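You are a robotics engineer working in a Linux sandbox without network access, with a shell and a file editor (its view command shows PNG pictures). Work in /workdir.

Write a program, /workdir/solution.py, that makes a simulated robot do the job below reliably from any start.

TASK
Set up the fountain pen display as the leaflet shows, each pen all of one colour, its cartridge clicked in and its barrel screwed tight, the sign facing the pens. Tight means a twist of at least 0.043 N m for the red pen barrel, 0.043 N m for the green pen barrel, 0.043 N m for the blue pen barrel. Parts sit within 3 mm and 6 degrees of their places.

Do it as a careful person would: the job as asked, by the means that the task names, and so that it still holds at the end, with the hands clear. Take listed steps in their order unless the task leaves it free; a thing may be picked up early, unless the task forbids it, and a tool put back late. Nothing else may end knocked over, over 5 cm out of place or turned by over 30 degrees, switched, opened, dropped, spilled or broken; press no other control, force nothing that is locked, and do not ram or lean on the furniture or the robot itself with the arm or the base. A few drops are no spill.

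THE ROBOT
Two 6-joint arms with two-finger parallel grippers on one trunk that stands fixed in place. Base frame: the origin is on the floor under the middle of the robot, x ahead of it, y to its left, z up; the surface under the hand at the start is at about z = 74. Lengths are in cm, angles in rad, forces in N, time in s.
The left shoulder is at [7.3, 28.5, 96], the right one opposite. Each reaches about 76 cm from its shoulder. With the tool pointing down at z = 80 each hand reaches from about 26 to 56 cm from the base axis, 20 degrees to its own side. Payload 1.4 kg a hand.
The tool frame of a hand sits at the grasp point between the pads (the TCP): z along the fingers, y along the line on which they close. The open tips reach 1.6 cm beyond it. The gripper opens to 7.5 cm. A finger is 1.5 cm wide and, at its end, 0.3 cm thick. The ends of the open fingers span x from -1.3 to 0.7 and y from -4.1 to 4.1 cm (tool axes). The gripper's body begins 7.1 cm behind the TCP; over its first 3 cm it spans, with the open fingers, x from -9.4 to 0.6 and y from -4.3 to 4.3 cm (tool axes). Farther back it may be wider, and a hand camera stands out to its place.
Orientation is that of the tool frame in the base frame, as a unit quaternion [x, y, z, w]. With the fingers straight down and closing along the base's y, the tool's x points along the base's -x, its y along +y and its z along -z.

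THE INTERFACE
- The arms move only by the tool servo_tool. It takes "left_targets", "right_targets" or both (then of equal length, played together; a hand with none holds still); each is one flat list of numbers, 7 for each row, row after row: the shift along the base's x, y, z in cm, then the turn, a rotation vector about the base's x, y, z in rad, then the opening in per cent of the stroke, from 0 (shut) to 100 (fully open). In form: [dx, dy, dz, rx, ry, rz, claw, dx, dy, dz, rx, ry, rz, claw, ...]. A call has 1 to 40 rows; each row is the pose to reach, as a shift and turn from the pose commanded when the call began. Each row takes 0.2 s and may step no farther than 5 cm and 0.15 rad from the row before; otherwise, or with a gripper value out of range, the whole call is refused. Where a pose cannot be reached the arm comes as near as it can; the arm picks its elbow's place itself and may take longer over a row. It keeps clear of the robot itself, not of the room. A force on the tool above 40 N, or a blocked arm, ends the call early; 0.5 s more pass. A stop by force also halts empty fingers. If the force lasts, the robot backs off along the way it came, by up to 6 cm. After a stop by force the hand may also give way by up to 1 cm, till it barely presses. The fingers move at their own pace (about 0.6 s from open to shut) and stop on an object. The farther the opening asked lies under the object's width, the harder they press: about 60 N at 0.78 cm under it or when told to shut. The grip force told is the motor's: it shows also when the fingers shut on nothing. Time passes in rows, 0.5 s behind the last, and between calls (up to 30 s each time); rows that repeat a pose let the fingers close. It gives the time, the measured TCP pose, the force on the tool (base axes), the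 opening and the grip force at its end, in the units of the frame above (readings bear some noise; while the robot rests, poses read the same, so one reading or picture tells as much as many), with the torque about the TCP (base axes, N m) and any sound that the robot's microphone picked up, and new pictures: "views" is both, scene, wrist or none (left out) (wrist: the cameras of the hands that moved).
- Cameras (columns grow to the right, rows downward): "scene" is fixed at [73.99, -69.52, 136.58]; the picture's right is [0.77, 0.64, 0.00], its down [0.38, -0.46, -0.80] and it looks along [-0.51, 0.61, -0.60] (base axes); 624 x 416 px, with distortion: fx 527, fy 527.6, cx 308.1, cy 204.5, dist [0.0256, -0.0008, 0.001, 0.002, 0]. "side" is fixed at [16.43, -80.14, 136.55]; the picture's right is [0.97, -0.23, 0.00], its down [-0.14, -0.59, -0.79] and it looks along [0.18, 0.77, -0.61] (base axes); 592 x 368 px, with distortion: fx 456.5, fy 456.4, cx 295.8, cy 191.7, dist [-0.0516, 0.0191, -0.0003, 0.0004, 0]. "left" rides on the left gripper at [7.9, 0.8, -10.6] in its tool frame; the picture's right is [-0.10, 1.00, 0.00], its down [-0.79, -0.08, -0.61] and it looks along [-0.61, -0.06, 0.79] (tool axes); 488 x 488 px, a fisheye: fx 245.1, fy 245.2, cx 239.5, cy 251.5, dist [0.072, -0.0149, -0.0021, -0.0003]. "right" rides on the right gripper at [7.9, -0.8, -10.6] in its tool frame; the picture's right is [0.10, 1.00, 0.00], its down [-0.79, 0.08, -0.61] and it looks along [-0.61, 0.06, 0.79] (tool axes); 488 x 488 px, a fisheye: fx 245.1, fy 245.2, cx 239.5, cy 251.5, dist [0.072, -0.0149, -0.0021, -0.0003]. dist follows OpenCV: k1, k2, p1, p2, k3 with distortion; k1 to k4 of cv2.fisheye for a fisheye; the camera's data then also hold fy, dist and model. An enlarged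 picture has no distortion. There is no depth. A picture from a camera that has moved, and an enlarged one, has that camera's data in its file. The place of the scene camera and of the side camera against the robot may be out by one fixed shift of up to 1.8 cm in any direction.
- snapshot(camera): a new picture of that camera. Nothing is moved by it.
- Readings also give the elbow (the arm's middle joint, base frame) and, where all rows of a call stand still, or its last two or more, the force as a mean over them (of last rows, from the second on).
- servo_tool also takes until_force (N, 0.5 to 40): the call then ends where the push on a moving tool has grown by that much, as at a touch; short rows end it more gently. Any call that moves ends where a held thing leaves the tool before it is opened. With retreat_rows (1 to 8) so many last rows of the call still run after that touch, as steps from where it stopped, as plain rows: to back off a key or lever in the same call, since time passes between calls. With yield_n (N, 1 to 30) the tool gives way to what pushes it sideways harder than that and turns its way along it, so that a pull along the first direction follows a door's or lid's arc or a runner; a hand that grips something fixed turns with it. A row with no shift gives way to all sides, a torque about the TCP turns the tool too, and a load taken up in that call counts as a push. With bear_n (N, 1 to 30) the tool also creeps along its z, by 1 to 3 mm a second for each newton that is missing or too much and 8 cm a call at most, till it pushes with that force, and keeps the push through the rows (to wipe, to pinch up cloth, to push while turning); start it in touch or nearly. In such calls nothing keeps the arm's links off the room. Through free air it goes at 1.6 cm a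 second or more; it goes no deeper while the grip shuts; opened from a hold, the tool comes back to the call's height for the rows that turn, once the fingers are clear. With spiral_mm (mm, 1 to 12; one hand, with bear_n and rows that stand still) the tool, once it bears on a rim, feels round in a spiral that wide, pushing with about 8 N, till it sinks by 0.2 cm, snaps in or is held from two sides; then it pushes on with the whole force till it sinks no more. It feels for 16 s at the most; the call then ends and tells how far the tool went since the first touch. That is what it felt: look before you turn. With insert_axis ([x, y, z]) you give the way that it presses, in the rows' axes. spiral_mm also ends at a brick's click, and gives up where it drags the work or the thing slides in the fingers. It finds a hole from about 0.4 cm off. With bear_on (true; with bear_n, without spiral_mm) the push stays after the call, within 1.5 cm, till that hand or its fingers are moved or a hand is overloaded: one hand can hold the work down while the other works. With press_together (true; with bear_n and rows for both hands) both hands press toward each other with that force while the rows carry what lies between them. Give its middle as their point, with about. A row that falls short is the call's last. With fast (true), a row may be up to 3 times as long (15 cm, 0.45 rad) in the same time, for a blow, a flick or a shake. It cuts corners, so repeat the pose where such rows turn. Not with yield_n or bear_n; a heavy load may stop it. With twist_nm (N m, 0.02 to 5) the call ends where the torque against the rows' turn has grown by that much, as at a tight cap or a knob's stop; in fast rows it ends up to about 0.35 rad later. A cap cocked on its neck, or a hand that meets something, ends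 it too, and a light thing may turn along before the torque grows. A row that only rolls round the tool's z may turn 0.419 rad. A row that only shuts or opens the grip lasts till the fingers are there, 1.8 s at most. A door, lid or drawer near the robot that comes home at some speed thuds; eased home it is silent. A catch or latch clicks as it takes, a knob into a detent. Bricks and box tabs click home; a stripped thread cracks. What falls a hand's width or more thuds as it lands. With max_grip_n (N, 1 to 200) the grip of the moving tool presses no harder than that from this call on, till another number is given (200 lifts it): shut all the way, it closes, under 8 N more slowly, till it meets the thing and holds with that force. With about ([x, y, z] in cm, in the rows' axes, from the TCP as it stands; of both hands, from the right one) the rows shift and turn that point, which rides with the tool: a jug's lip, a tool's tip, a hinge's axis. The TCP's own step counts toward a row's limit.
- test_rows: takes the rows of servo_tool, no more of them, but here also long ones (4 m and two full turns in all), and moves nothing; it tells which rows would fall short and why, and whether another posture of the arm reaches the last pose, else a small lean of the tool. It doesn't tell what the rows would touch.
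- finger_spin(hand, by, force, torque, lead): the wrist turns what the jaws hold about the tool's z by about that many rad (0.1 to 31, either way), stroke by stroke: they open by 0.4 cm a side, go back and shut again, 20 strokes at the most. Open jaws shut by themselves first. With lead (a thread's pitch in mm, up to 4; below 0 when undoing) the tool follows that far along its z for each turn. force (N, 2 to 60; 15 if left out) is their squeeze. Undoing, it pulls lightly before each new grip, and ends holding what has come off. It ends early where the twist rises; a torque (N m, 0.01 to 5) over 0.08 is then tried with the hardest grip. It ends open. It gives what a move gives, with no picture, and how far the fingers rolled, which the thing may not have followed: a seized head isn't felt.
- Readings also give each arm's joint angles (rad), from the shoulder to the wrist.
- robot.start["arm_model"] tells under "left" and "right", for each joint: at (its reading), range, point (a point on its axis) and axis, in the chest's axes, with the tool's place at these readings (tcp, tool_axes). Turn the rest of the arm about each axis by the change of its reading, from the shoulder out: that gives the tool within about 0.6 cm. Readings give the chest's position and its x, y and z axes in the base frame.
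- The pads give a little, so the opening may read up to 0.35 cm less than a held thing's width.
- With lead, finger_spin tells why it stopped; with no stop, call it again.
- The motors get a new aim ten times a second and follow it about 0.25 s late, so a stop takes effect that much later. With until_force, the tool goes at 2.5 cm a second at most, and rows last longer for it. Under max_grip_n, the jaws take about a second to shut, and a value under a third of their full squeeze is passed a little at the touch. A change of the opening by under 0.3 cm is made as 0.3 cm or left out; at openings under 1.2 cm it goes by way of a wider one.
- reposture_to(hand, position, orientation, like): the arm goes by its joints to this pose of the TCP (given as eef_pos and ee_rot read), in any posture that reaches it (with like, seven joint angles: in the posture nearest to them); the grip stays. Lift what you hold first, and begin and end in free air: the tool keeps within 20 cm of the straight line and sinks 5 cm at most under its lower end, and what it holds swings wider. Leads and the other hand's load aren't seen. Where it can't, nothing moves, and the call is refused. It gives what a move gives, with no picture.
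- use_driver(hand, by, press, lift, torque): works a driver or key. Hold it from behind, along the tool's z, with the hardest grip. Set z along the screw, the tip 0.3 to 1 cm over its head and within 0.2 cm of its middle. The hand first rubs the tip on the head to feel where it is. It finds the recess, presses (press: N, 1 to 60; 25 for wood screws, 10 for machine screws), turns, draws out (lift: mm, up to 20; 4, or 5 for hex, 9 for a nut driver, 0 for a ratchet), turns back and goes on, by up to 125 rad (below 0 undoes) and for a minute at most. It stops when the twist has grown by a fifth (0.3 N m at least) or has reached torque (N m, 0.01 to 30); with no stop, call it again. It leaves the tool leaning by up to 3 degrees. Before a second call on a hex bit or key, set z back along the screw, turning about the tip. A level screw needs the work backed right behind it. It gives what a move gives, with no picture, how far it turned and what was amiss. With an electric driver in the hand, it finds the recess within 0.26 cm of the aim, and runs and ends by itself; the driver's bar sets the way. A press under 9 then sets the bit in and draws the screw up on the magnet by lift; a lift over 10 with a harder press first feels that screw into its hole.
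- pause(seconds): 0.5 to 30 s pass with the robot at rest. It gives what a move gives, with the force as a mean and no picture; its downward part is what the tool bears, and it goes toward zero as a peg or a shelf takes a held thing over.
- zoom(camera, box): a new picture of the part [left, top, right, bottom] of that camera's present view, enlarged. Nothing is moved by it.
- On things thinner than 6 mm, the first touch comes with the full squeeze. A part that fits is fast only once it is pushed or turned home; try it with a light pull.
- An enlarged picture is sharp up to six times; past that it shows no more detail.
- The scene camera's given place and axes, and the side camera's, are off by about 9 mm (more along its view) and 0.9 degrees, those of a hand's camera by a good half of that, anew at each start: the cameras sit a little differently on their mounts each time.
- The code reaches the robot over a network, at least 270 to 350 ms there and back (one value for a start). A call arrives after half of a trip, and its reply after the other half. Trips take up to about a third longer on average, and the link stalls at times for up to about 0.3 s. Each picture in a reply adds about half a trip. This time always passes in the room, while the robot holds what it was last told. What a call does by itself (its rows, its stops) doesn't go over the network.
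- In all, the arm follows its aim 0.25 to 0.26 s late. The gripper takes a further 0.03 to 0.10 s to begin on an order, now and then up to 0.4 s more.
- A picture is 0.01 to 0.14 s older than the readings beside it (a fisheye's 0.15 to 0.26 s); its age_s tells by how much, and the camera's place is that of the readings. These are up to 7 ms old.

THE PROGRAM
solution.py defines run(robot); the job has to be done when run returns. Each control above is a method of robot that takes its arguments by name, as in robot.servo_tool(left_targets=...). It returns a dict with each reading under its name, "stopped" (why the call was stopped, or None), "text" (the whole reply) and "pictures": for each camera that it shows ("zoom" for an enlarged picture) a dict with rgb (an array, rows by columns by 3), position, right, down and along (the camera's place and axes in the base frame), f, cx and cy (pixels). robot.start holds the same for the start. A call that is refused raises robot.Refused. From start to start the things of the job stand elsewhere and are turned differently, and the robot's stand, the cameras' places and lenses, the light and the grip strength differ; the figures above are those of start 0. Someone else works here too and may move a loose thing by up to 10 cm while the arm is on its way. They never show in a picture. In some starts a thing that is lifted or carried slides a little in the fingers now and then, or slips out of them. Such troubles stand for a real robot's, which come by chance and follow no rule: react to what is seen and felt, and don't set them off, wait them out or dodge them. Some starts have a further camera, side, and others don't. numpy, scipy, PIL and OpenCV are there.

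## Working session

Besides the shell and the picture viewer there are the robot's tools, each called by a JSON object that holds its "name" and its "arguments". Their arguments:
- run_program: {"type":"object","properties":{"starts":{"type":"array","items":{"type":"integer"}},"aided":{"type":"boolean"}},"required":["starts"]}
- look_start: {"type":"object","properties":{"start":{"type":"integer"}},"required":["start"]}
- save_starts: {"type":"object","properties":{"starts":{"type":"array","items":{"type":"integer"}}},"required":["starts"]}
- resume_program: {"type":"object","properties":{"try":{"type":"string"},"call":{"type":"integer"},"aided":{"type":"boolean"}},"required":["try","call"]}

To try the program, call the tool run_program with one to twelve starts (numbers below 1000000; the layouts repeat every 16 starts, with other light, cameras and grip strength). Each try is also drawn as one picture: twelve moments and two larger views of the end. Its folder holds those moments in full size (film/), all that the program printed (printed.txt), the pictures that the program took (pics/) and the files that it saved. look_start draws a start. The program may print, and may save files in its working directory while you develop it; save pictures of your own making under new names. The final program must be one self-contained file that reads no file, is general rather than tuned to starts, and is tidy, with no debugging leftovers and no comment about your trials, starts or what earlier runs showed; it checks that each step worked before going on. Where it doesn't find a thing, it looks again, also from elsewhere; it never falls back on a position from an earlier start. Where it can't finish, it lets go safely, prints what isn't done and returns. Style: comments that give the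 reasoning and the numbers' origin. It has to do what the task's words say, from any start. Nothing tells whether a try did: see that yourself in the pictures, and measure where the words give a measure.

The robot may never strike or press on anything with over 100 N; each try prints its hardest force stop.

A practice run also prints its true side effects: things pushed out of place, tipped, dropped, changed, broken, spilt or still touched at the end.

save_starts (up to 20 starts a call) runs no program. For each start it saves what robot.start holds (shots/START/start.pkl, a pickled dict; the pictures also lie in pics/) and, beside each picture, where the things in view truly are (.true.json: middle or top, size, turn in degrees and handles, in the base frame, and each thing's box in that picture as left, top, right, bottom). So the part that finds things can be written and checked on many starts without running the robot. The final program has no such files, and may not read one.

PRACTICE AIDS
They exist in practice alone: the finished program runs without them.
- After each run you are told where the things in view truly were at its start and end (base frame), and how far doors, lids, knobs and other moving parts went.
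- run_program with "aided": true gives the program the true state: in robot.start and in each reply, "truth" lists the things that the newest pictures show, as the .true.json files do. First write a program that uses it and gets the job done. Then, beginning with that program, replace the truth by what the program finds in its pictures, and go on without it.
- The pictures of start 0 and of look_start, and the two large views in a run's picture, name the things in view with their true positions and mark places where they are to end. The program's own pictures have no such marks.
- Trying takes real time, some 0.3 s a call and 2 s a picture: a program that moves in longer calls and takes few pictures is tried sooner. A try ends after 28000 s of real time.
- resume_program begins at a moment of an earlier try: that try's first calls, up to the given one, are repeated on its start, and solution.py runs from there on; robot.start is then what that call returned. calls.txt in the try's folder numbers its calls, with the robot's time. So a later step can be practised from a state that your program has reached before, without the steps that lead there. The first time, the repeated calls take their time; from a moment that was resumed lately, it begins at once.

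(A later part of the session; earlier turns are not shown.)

View /workdir/dev/a.png

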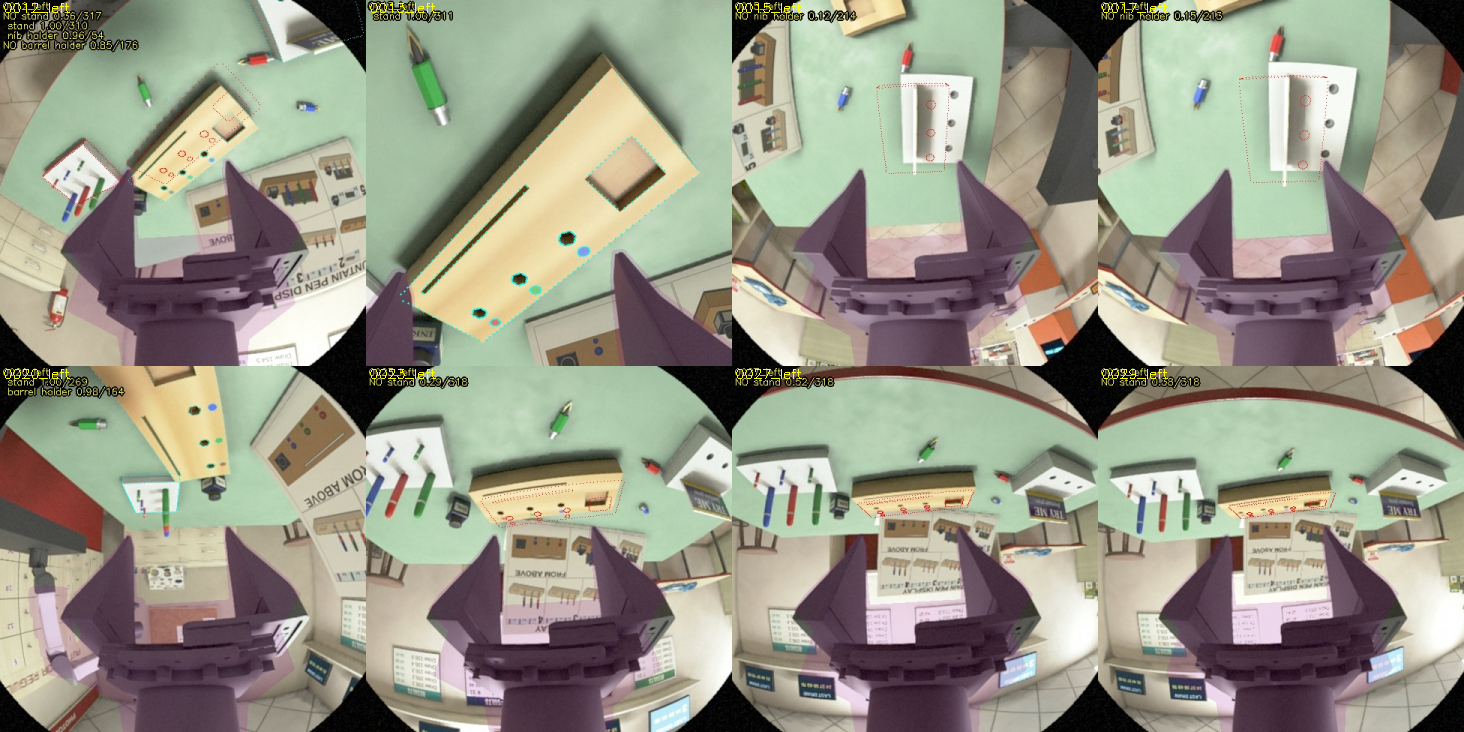

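```bash
cd /workdir && wc -l src/*.py dev/*.py && cat src/10_geom.py src/20_kin.py
```

```text
   148 src/10_geom.py
    74 src/20_kin.py
   290 src/30_vision.py
    85 src/35_belief.py
   153 src/38_hand.py
   348 src/40_things.py
   218 src/50_arm.py
   258 src/60_world.py
   260 src/70_plan.py
   163 src/75_look.py
   273 src/80_skills.py
    40 src/85_job.py
     9 dev/an1.py
    25 dev/an2.py
    13 dev/an3.py
    22 dev/an4.py
    32 dev/an5.py
    29 dev/an6.py
    15 dev/an7.py
    12 dev/an8.py
    35 dev/an9.py
    44 dev/base.py
    13 dev/cmp.py
    21 dev/cp.py
    21 dev/draw.py
    22 dev/e1.py
    33 dev/e2.py
    25 dev/e3.py
    24 dev/e4.py
    22 dev/e5.py
    42 dev/e6.py
    14 dev/ed.py
    12 dev/feas.py
   108 dev/hooks.py
    40 dev/kin.py
    28 dev/kin0.py
     2 dev/lay.py
    14 dev/lib.py
     5 dev/m1.py
    25 dev/m2.py
    21 dev/m3.py
    13 dev/mont.py
    43 dev/ov.py
    31 dev/rect.py
    16 dev/st0.py
     6 dev/truth.py
    26 dev/xarm.py
     8 dev/zat.py
  3181 total
import copy
import itertools
import math

import cv2
import numpy as np
from scipy.sparse.csgraph import dijkstra
from scipy.spatial.transform import Rotation

# ----------------------------------------------------------------------------------------------
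# Geometry. Lengths in cm; a pose is a 4 x 4 matrix that maps a thing's own frame into another.
# ----------------------------------------------------------------------------------------------

EX, EY, EZ = np.eye(3)
DEG = math.pi / 180


def unit(v):
    v = np.asarray(v, float)
    return v / np.maximum(np.linalg.norm(v, axis=-1, keepdims=True), 1e-12)


def norm(v):
    return float(np.linalg.norm(v))


def wrap(angle, period=2 * math.pi):
    return (angle + period / 2) % period - period / 2


def rot(v):
    return cv2.Rodrigues(np.asarray(v, float))[0]


def rotvec(R):
    half = 0.5 * np.array([R[2, 1] - R[1, 2], R[0, 2] - R[2, 0], R[1, 0] - R[0, 1]])
    sine, cosine = norm(half), (R[0, 0] + R[1, 1] + R[2, 2] - 1) / 2
    if cosine < -0.9:
        return Rotation.from_matrix(R[:3, :3]).as_rotvec()
    return half * (math.atan2(sine, cosine) / sine if sine > 1e-9 else 1.0)


def pose(R=None, p=(0, 0, 0)):
    T = np.eye(4)
    if R is not None:
        T[:3, :3] = R
    T[:3, 3] = p
    return T


def shift(x=0.0, y=0.0, z=0.0):
    return pose(None, (x, y, z))


def spin(axis, angle):
    """A turn about the x, y or z axis (0, 1, 2) as a pose; a stack of them for many angles."""
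    T = np.zeros(np.shape(angle) + (4, 4))
    i, j = (axis + 1) % 3, (axis + 2) % 3
    T[..., axis, axis] = T[..., 3, 3] = 1
    T[..., i, i] = T[..., j, j] = np.cos(angle)
    T[..., j, i] = np.sin(angle)
    T[..., i, j] = -T[..., j, i]
    return T


def upright(x, y, z, yaw):
    return shift(x, y, z) @ spin(2, yaw)


inv = np.linalg.inv


def apply(T, points):
    moved = np.asarray(points, float) @ np.swapaxes(T[..., :3, :3], -1, -2)
    return moved + (T[:3, 3] if T.ndim == 2 else T[..., None, :3, 3])


def yaw_of(T):
    return math.atan2(T[1, 0], T[0, 0])


def lean_of(T):
    """Angle between a pose's z and the vertical."""
    return math.acos(np.clip(T[2, 2], -1, 1))


def swing(a, b):
    """The shortest rotation that takes direction a to direction b."""
    axis = np.cross(a, b)
    return rot(unit(axis) * math.atan2(norm(axis), np.dot(a, b)))


def nudge(T, step):
    """T shifted by step[:3] and turned by step[3:], both along its own axes."""
    return T @ pose(rot(step[3:]), step[:3])


def gap_between(A, B):
    """The step that nudges pose A onto pose B."""
    D = inv(A) @ B
    return np.r_[D[:3, 3], rotvec(D)]


def blend(A, B, part):
    return nudge(A, gap_between(A, B) * part)


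def box_corners(low, high):
    return np.array(list(itertools.product(*zip(low, high))), float)



def variances(*sigmas):
    return np.diag(np.square(sigmas))


def turned_spread(R, spread):
    """The covariance of a step, carried over into other axes."""
    both = np.kron(np.eye(2), R[:3, :3])
    return both @ spread @ both.T


class Boxes:
    """Many boxes at once, each given as (pose, low corner, high corner)."""

    def __init__(self, boxes):
        self.into = inv(np.array([T @ shift(*np.add(low, high) / 2) for T, low, high in boxes]))
        self.half = np.array([np.subtract(high, low) / 2 for _, low, high in boxes])

    def distance(self, points):
        """From each point to the nearest box; negative inside one."""
        flat = points.reshape(-1, 3).astype(np.float32)
        best = np.full(len(flat), np.inf, np.float32)
        for into, half in zip(self.into.astype(np.float32), self.half.astype(np.float32)):
            x, y, z = np.abs(into[:3, :3] @ flat.T + into[:3, 3:]) - half[:, None]
            outside = np.sqrt(np.maximum(x, 0) ** 2 + np.maximum(y, 0) ** 2 + np.maximum(z, 0) ** 2)
            best = np.minimum(best, np.where(outside > 0, outside, np.maximum(np.maximum(x, y), z)))
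        return best.reshape(points.shape[:-1])

    def hide(self, points, eye, margin):
        """Which points cannot be seen from the eye for a box in the way."""
        a = apply(self.into, points)
        way = apply(self.into, eye[None]) - a
        way[np.abs(way) < 1e-9] = 1e-9
        size = (self.half + margin)[:, None]
        near, far = (-size - a) / way, (size - a) / way
        enter, leave = np.minimum(near, far).max(axis=2), np.maximum(near, far).min(axis=2)
        return ((enter < leave) & (leave > 0) & (enter < 1)).any(axis=0)


# ----------------------------------------------------------------------------------------------
# Kinematics. Joint angles are (yaw, shoulder, elbow, pitch, side, roll), the same way round for
# both arms. Every function takes one set of angles or poses, or a stack of them.
# ----------------------------------------------------------------------------------------------


class Chain:
    """One arm's links, measured off the robot's own arm model."""

    JOINTS = [0, 1, 3, 4, 5, 6]  # the model's third joint is a dummy
    AXES = [2, 1, 1, 1, 0, 2]

    def __init__(self, start, side):
        model = start["arm_model"][side]
        at, ends, point, axis = (np.array(model[k], float)[self.JOINTS] for k in ("at", "range", "point", "axis"))
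        self.sign = np.array([axis[0, 2], 1, 1, 1, axis[0, 2], axis[0, 2]])
        self.zero = np.array([0, 0, 0, 0, math.pi / 2, 0])
        self.low, self.high = np.sort((ends.T - self.zero) * self.sign, axis=0)
        q = (at - self.zero) * self.sign
        ahead = np.array([math.cos(q[0]), math.sin(q[0]), 0])
        wrist = point[4] + axis[4] * np.dot(point[5] - point[4], axis[4])
        fore = point[3] - point[2]
        self.base = pose(Rotation.from_matrix(np.array(start["chest axes"]).T).as_matrix(),
                         start["chest position"]) @ shift(*point[0, :2], point[1, 2])
        self.bend = math.atan2(fore @ ahead, fore[2]) - q[1] - q[2]
        self.out, self.upper, self.fore = (point[1] - point[0]) @ ahead, norm(point[2] - point[1]), norm(fore)
        self.neck = norm(wrist - point[3])
        self.tool = np.array(model["tool_axes"]) @ (np.array(model["tcp"]) - wrist)
        self.links = [np.eye(4), shift(x=self.out), shift(z=self.upper),
                      shift(self.fore * math.sin(self.bend), 0, self.fore * math.cos(self.bend)),
                      shift(z=self.neck), np.eye(4)]

    def frames(self, q):
        """The pose of each joint, and last that of the tool."""
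        q, T, out = np.asarray(q, float), self.base, []
        for k, (link, axis) in enumerate(zip(self.links, self.AXES)):
            T = T @ link @ spin(axis, q[..., k])
            out.append(T)
        return out + [T @ shift(*self.tool)]

    def fk(self, q):
        return self.frames(q)[-1]

    def ik(self, T, error=0.0):
        """The angles (elbow up) for tool poses, and their least distance from a limit, in rad.

        The limits hold for the motors, whose angles are less than the links' by `error`.
        """
        T = inv(self.base) @ T
        wrist = T[..., :3, 3] - T[..., :3, :3] @ self.tool
        yaw = np.arctan2(wrist[..., 1], wrist[..., 0])
        M = spin(2, -yaw) @ T
        side = -np.arcsin(np.clip(M[..., 1, 2], -1, 1))
        pitch = np.arctan2(M[..., 0, 2], M[..., 2, 2]) % (2 * math.pi)
        roll = np.arctan2(M[..., 1, 0], M[..., 1, 1])
        r = np.hypot(wrist[..., 0], wrist[..., 1]) - self.out - self.neck * np.sin(pitch)
        z = wrist[..., 2] - self.neck * np.cos(pitch)
        cosine = (r * r + z * z - self.upper ** 2 - self.fore ** 2) / (2 * self.upper * self.fore)
        fold = np.arccos(np.clip(cosine, -1, 1))
        shoulder = np.arctan2(r, z) - np.arctan2(self.fore * np.sin(fold), self.upper + self.fore * np.cos(fold))
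        elbow = fold - self.bend
        q = np.stack([yaw, shoulder, elbow, pitch - shoulder - elbow, side, roll], -1)
        room = np.minimum(q - error - self.low, self.high - q + error).min(axis=-1)
        # A straight elbow is a limit too: near it the arm has no control along its length.
        straight = np.minimum(fold, (q - error)[..., 2] + self.bend)
        return q, np.minimum(room, np.where(cosine > 1, 1 - cosine, 0.5 * straight) - 0.12)

    def jacobian(self, q, point):
        """Motion of a point that rides on the tool (cm), and the tool's turn, for each joint."""
        frames = self.frames(q)
        axes = np.array([T[:3, axis] for T, axis in zip(frames, self.AXES)])
        return np.vstack([np.cross(axes, point - np.array([T[:3, 3] for T in frames[:6]])).T, axes.T])
```

```bash
cd /workdir && cat src/30_vision.py src/35_belief.py
```

```text
# ----------------------------------------------------------------------------------------------
# Pictures, and fitting a known outline to one.
# ----------------------------------------------------------------------------------------------

# Typical tints as (log R/G, log B/G), with the picture balanced so that the table has its own.
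TINTS = {"table": (-0.27, -0.21), "white": (0.0, 0.0), "wood": (0.2, -0.42),
         "red": (0.8, 0.0), "green": (-0.68, -0.56), "blue": (-0.35, 0.55)}
SHADES = list(TINTS) + ["dark", "unseen"]


class View:
    """One picture with its lens. `told` is the camera's pose as the robot reports it."""

    def __init__(self, picture):
        self.rgb = np.asarray(picture["rgb"], np.float32)
        self.size = np.array(self.rgb.shape[1::-1])
        axes = np.array([picture["right"], picture["down"], picture["along"]], float).T
        self.told = pose(Rotation.from_matrix(axes).as_matrix(), picture["position"])
        self.f = np.array([picture["f"], picture.get("fy", picture["f"])], float)
        self.centre = np.array([picture["cx"], picture["cy"]], float)
        self.dist = None if picture.get("dist") is None else np.asarray(picture["dist"], float)
        self.fisheye = picture.get("model") == "fisheye"
        self.hidden = np.zeros(self.rgb.shape[:2], np.uint8)
        self._blurred = {}

    def pixels(self, points):
        """Points in the camera's frame -> pixels."""
        P = np.asarray(points, float)
        if self.fisheye:
            r = np.maximum(np.hypot(P[..., 0], P[..., 1]), 1e-9)
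            t = np.minimum(np.arctan2(r, P[..., 2]), 1.5)
            k1, k2, k3, k4 = self.dist[:4]
            t2 = t * t
            bent = t * (1 + t2 * (k1 + t2 * (k2 + t2 * (k3 + t2 * k4))))
            return P[..., :2] * (bent / r)[..., None] * self.f + self.centre
        u = P[..., :2] / np.maximum(P[..., 2:], 0.05)
        if self.dist is not None:
            k1, k2, p1, p2 = self.dist[:4]
            x, y = u[..., 0], u[..., 1]
            r2 = np.minimum(x * x + y * y, 2.0)
            s = 1 + k1 * r2 + k2 * r2 * r2
            u = np.stack([x * s + 2 * p1 * x * y + p2 * (r2 + 2 * x * x),
                          y * s + p1 * (r2 + 2 * y * y) + 2 * p2 * x * y], -1)
        return u * self.f + self.centre

    def blurred(self, sigma):
        if sigma not in self._blurred:
            self._blurred[sigma] = cv2.GaussianBlur(self.rgb, (0, 0), sigma)
        return self._blurred[sigma]

    def sample(self, uv, sigma=0.7):
        uv = np.asarray(uv, np.float32)
        grid = uv.reshape(len(uv), -1, 2)
        found = cv2.remap(self.blurred(sigma), grid[..., 0], grid[..., 1], cv2.INTER_LINEAR,
                          borderMode=cv2.BORDER_REPLICATE)
        return found.reshape(uv.shape[:-1] + (3,))

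    def shows(self, uv):
        """Which pixels lie in the picture and are not behind the robot."""
        inside = np.all((uv > 2) & (uv < self.size - 3), axis=-1)
        if self.fisheye:
            inside &= np.linalg.norm(uv - self.centre, axis=-1) < 0.6 * self.size[0]
        at = np.clip(uv, 0, self.size - 1).astype(int)
        return inside & (self.hidden[at[..., 1], at[..., 0]] == 0)

    def hide(self, solids, margin):
        """Mark what convex solids (corner lists in the camera's frame) cover, plus a margin."""
        for corners in solids:
            corners = corners[corners[:, 2] > 0.5]
            if len(corners) < 3:
                continue
            hull = cv2.convexHull(np.clip(self.pixels(corners), -9999, 9999).astype(np.int32))
            cv2.fillConvexPoly(self.hidden, hull, 1)
            rim = margin * self.f[0] / np.linalg.norm(corners, axis=1).mean()
            cv2.polylines(self.hidden, [hull], True, 1, int(min(2 * rim + 2, 200)))

    def shades(self, uv, table):
        """The index in SHADES of what each pixel shows, given the table's colour in this camera."""
        rgb = self.sample(uv)
        level = np.log(rgb + 8) - np.log(table + 8)
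        tint = level[..., ::2] - level[..., 1:2] + TINTS["table"]
        found = np.argmin([np.square(tint - typical).sum(axis=-1) for typical in TINTS.values()], axis=0)
        found[rgb.max(axis=-1) < 0.27 * table.max()] = SHADES.index("dark")
        found[~self.shows(uv)] = SHADES.index("unseen")
        return found


# How the colour changes when an edge is crossed outward; ANY accepts every change.
ANY = np.zeros(3)
LIGHTER = unit([1, 1, 1])
LEAVING = {"red": unit([-2, 1, 1]), "green": unit([1, -2, 1]), "blue": unit([1, 1, -2])}


def edge_rows(points, along, outward, change, weight=1.0):
    """An outline is an array with one row per sample: place, tangent, outward, change, weight."""
    rows = np.zeros((len(points), 13))
    rows[:, :3], rows[:, 3:6], rows[:, 6:9] = points, along, outward
    rows[:, 9:12], rows[:, 12] = change, weight
    return rows


def line_edge(a, b, outward, change, step, weight=1.0):
    a, b = np.asarray(a, float), np.asarray(b, float)
    n = max(2, round(norm(b - a) / step))
    part = (np.arange(n) + 1) / (n + 1)
    return edge_rows(a + np.outer(part, b - a), unit(b - a), outward, change, weight)


def polygon_edge(corners, change, step, weight=1.0):
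    corners = np.asarray(corners, float)
    return np.vstack([line_edge(a, b, unit((a + b) / 2 - corners.mean(axis=0)), change, step, weight)
                      for a, b in zip(corners, np.roll(corners, -1, axis=0))])


def circle_edge(centre, radius, change, n, weight=1.0, middle=0.0, span=2 * math.pi, outward=None):
    a = middle + span * ((np.arange(n) + 0.5) / n - 0.5)
    out = np.c_[np.cos(a), np.sin(a), np.zeros(n)]
    return edge_rows(np.asarray(centre, float) + radius * out, np.c_[-out[:, 1], out[:, 0], out[:, 2]],
                     out if outward is None else outward, change, weight)


def near_arc(eye, z, radius, outward, change, weight=1.0, span=2.1):
    """The part of a ring round the z axis that faces the eye."""
    return circle_edge((0, 0, z), radius, change, round(4.3 * span), weight, math.atan2(eye[1], eye[0]), span, outward)


def flanks(eye, low, high, change, step, weight=1.0):
    """The two sides of a cylinder or cone between rings (z, radius), as seen from the eye."""
    (z0, r0), (z1, r1) = low, high
    touch = (r0 + (r1 - r0) / (z1 - z0) * (eye[2] - z0)) / max(math.hypot(eye[0], eye[1]), 1e-6)
    if abs(touch) > 0.9:
        return np.zeros((0, 13))
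    angles = math.atan2(eye[1], eye[0]) + math.acos(touch) * np.array([-1, 1])
    return np.vstack([line_edge(r0 * out + z0 * EZ, r1 * out + z1 * EZ, out, change, step, weight)
                      for out in np.c_[np.cos(angles), np.sin(angles), np.zeros(2)]])


def box_edges(eye, low, high, step, foot=1.0):
    """The edges of a box that show from the eye. Its lower ones, lost in shadow, weigh `foot`."""
    parts = []
    for axis in range(3):
        i, j = (axis + 1) % 3, (axis + 2) % 3
        for si, sj in itertools.product((-1, 1), repeat=2):
            a = np.array(low, float)
            a[i], a[j] = (high if si > 0 else low)[i], (high if sj > 0 else low)[j]
            if si * (eye[i] - a[i]) > 0 or sj * (eye[j] - a[j]) > 0:
                b = a.copy()
                b[axis] = high[axis]
                parts.append(line_edge(a, b, unit(si * np.eye(3)[i] + sj * np.eye(3)[j]), ANY, step,
                                       foot if b[2] == low[2] else 1.0))
    return np.vstack(parts)


def skyline(eye, low, high, rounding, change, step):
    """The outer edges of a box that is padded all round by `rounding`, as seen from the eye."""
    parts = []
    for axis in range(3):
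        i, j = (axis + 1) % 3, (axis + 2) % 3
        for si, sj in itertools.product((-1, 1), repeat=2):
            a = np.array(low, float)
            a[i], a[j] = (high if si > 0 else low)[i], (high if sj > 0 else low)[j]
            if (si * (eye[i] - a[i]) > rounding) != (sj * (eye[j] - a[j]) > rounding):
                b, out = a.copy(), unit(np.cross(np.eye(3)[axis], eye - a))
                b[axis] = high[axis]
                out *= np.sign(si * out[i] + sj * out[j])
                parts.append(line_edge(a + rounding * out, b + rounding * out, out, change, step,
                                       0.4 if b[2] == low[2] else 1.0))
    return np.vstack(parts)


def rectangle(x, y, z, half_x, half_y):
    return np.array([[x - half_x, y - half_y, z], [x + half_x, y - half_y, z],
                     [x + half_x, y + half_y, z], [x - half_x, y + half_y, z]])


def hexagon(x, y, z, across_flats):
    """Its flats face along x."""
    a = math.pi / 6 + np.arange(6) * math.pi / 3
    return np.c_[np.cos(a), np.sin(a), np.zeros(6)] * across_flats / math.sqrt(3) + (x, y, z)


def find_edges(view, uv, normal, change, reach):
    """Along each normal, the two likeliest edges: their offsets (pixels) and strengths."""
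    step = 1.0 if reach <= 14 else 2.0 if reach <= 40 else 3.0
    s = np.arange(-math.ceil(reach / step) - 2, math.ceil(reach / step) + 3) * step
    line = uv[:, None] + s[None, :, None] * normal[:, None]
    side = np.c_[-normal[:, 1], normal[:, 0]][:, None] * 1.3 * step
    profile = sum(view.sample(line + k * side, 0.7 * step) for k in (-1, 0, 1)) / 3
    signed = np.any(change != 0, axis=1)[:, None]

    def slope(values):
        g = values[:, 2:] - values[:, :-2]
        return np.where(signed, np.einsum("nsc,nc->ns", g, change), np.linalg.norm(g, axis=2))

    # Ratios of brightness rank the edges, as they stay the same in shadow. Plain differences
    # place them, as the lens blurs those evenly.
    ratio, plain = slope(np.log(profile + 14)), np.linalg.norm(profile[:, 2:] - profile[:, :-2], axis=2)
    rank = ratio[:, 1:-1]
    peak = (rank >= ratio[:, :-2]) & (rank > ratio[:, 2:]) & (rank > 0.04)
    score = np.where(peak, np.minimum(rank, 0.3) + 0.1 * rank, 0) * np.exp(-0.5 * (s[2:-2] / reach) ** 2)
    offsets, strengths, row = [], [], np.arange(len(uv))
    for _ in range(2):
        k = score.argmax(axis=1)
        strengths.append(np.where(score[row, k] > 0, rank[row, k], 0))
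        score[row, k] = 0
        near = np.clip(k[:, None] + np.arange(3), 1, plain.shape[1] - 2)
        j = near[row, np.take_along_axis(plain, near, 1).argmax(axis=1)]
        a, b, c = (plain[row, j + d] for d in (-1, 0, 1))
        offsets.append(s[j + 1] + step * np.clip(0.5 * (c - a) / np.maximum(2 * b - a - c, 1e-6), -1, 1))
    return np.array(offsets).T, np.array(strengths).T


class Fit:
    """What a picture tells of a pose: `rows @ (step from T) = rest`, each row good to about 1."""

    def __init__(self, T, rows=np.zeros((0, 6)), rest=None, agree=0.0, count=0, seen=0):
        self.T, self.rows, self.rest = T, rows, np.zeros(len(rows)) if rest is None else rest
        self.agree, self.count, self.seen = agree, count, seen

    @property
    def score(self):
        return self.count * self.agree ** 3


def pixel_slopes(view, T, points, normal):
    """How far each sample moves along its normal for a step of the pose."""
    P = apply(T, points)
    here = view.pixels(P)
    pull = np.stack([((view.pixels(P + 1e-3 * axis) - here) * normal).sum(axis=1) for axis in T[:3, :3].T], 1) / 1e-3
    return here, np.c_[pull, np.cross(points, pull)]


def fit_outline(view, outline, prior, spread, guess=None, reach_cm=None, hidden=None):
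    """Move a thing's pose in the camera's frame till its outline lies on the picture's edges.

    outline(eye) gives the edges seen from a point of the thing's frame. The pose is expected at
    `prior` with covariance `spread`. hidden(points, eye) tells which samples other things cover.
    """
    T = prior if guess is None else guess
    # A seventh unknown lets the whole outline swell, as blur and exposure make it do.
    stiffness = np.diag(np.r_[np.zeros(6), 1 / 0.4 ** 2])
    stiffness[:6, :6] = inv(spread + 1e-10 * np.eye(6))
    reach, swell = None, 0.0
    while True:
        eye = inv(T)[:3, 3]
        edges = outline(eye)
        P = apply(T, edges[:, :3])
        uv = view.pixels(P)
        seen = view.shows(uv) & (P[:, 2] > 1)
        if hidden and seen.any():
            seen[seen] = ~hidden(edges[seen, :3], eye)
        if seen.sum() < 8:
            return Fit(T)
        edges, uv, per_cm = edges[seen], uv[seen], view.f[0] / np.median(np.linalg.norm(P[seen], axis=1))
        tangent, outward = (view.pixels(apply(T, edges[:, :3] + 0.01 * edges[:, k:k + 3])) - uv for k in (3, 6))
        normal = unit(np.c_[-tangent[:, 1], tangent[:, 0]])
        normal *= np.where((normal * outward).sum(axis=1) < 0, -1, 1)[:, None]
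        finest = max(2.5, 0.05 * per_cm)
        if reach is None:
            J = pixel_slopes(view, T, edges[:, :3], normal)[1]
            likely = 2.5 * math.sqrt(np.percentile(((J @ spread) * J).sum(axis=1), 80))
            reach = max(min(likely, (reach_cm or 1.2) * per_cm, 70), 1.6 * finest)
        offsets, strengths = find_edges(view, uv, normal, edges[:, 9:12], reach)
        strengths *= view.shows(uv[:, None] + offsets[..., None] * normal[:, None])
        row = np.arange(len(uv))
        for part in (0.5, 0.28, 0.18):
            scale = part * reach
            now, J = pixel_slopes(view, T, edges[:, :3], normal)
            J = np.c_[J, np.ones(len(J))]
            miss = offsets - ((now - uv) * normal).sum(axis=1)[:, None] - swell
            trust = np.minimum(strengths / 0.15, 1) / (1 + (miss / (1.5 * scale)) ** 2) ** 2
            best = trust.argmax(axis=1)
            miss, trust = miss[row, best], trust[row, best]
            # Neighbouring samples share their errors, so each counts for a quarter.
            w = 0.25 * trust * edges[:, 12] / scale ** 2
            info, pull = J.T @ (J * w[:, None]), J.T @ (w * miss)
            step = np.linalg.solve(info + stiffness, pull + stiffness @ np.r_[gap_between(T, prior), -swell])
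            T, swell = nudge(T, step[:6]), swell + step[6]
        if reach <= finest:
            break
        reach = max(finest, 0.55 * reach)
    good = (np.abs(miss) < 0.5 * finest) & (strengths[row, best] > 0)
    pull = pull - info @ step - stiffness[6] * swell
    share = info[:6, 6] / (info[6, 6] + stiffness[6, 6])
    sizes, axes = np.linalg.eigh(info[:6, :6] - np.outer(share, info[6, :6]))
    sizes, axes = np.sqrt(sizes[sizes > 1e-3]), axes[:, sizes > 1e-3]
    return Fit(T, axes.T * sizes[:, None], axes.T @ (pull[:6] - share * pull[6]) / sizes,
               float(np.average(good, weights=edges[:, 12])), int(good.sum()), len(good))


# ----------------------------------------------------------------------------------------------
# One Kalman filter holds everything that is uncertain: the errors of the joints, the cameras'
# places and the things' poses. So a picture of a known thing also corrects the arm that took it.
# ----------------------------------------------------------------------------------------------


class Node:
    """Six numbers in the filter: a pose, or an error for each joint."""

    def __init__(self, value, at):
        self.value, self.at = value, slice(at, at + 6)

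    def stepped(self, step):
        return nudge(self.value, step) if self.value.ndim == 2 else self.value + step


class Belief:
    # No outline or lens model is better than this (cm, rad).
    FLOOR = variances(0.012, 0.012, 0.012, 0.002, 0.002, 0.002)

    def __init__(self):
        self.nodes, self.P = [], np.zeros((0, 0))

    def add(self, value, spread):
        self.nodes.append(Node(value, len(self.P)))
        self.P = np.pad(self.P, (0, 6))
        self.reset(self.nodes[-1], value, spread)
        return self.nodes[-1]

    def reset(self, node, value, spread):
        node.value = value
        self.loosen(node, spread, 0.0)

    def loosen(self, node, spread, keep=1.0):
        """Add doubt, after keeping only a part of the old."""
        self.P[node.at] *= keep
        self.P[:, node.at] *= keep
        self.P[node.at, node.at] += spread

    def slopes(self, read, nodes):
        """The pose that read() gives, and how it steps with each number of the filter."""
        T, H = read(), np.zeros((6, len(self.P)))
        for node in set(nodes):
            value = node.value
            for k, step in enumerate(1e-5 * np.eye(6)):
                node.value = node.stepped(step)
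                H[:, node.at.start + k] = gap_between(T, read()) / 1e-5
                node.value = value
        return T, H

    def predict(self, read, nodes):
        T, H = self.slopes(read, nodes)
        return T, H @ self.P @ H.T

    def restate(self, node, read, nodes):
        """Let a node stand for the pose that read() gives, keeping what is known about it."""
        node.value, H = self.slopes(read, nodes)
        cross = H @ self.P
        self.P[node.at], self.P[:, node.at] = cross, cross.T
        self.P[node.at, node.at] = cross @ H.T

    def surprise(self, read, nodes, fit):
        """How far a fit lies from what is expected, in standard deviations."""
        T, spread = self.predict(read, nodes)
        miss = fit.rest - fit.rows @ gap_between(fit.T, T)
        return math.sqrt(miss @ np.linalg.solve(fit.rows @ (spread + self.FLOOR) @ fit.rows.T + np.eye(len(miss)), miss))

    def update(self, read, nodes, fit):
        noise = np.eye(len(fit.rows)) + fit.rows @ self.FLOOR @ fit.rows.T
        before, total = [node.value for node in self.nodes], np.zeros(len(self.P))
        # The first errors are several degrees, too much for one linear step.
        for _ in range(4):
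            T, H = self.slopes(read, nodes)
            H = fit.rows @ H
            gain = np.linalg.solve(H @ self.P @ H.T + noise, H @ self.P).T
            last, total = total, gain @ (fit.rest - fit.rows @ gap_between(fit.T, T) + H @ total)
            for node, value in zip(self.nodes, before):
                node.value = value
                node.value = node.stepped(total[node.at])
            if np.abs((total - last).reshape(-1, 6)[:, 3:]).max() < 0.01:
                break
        self.P -= gain @ H @ self.P
        self.P = (self.P + self.P.T) / 2
```

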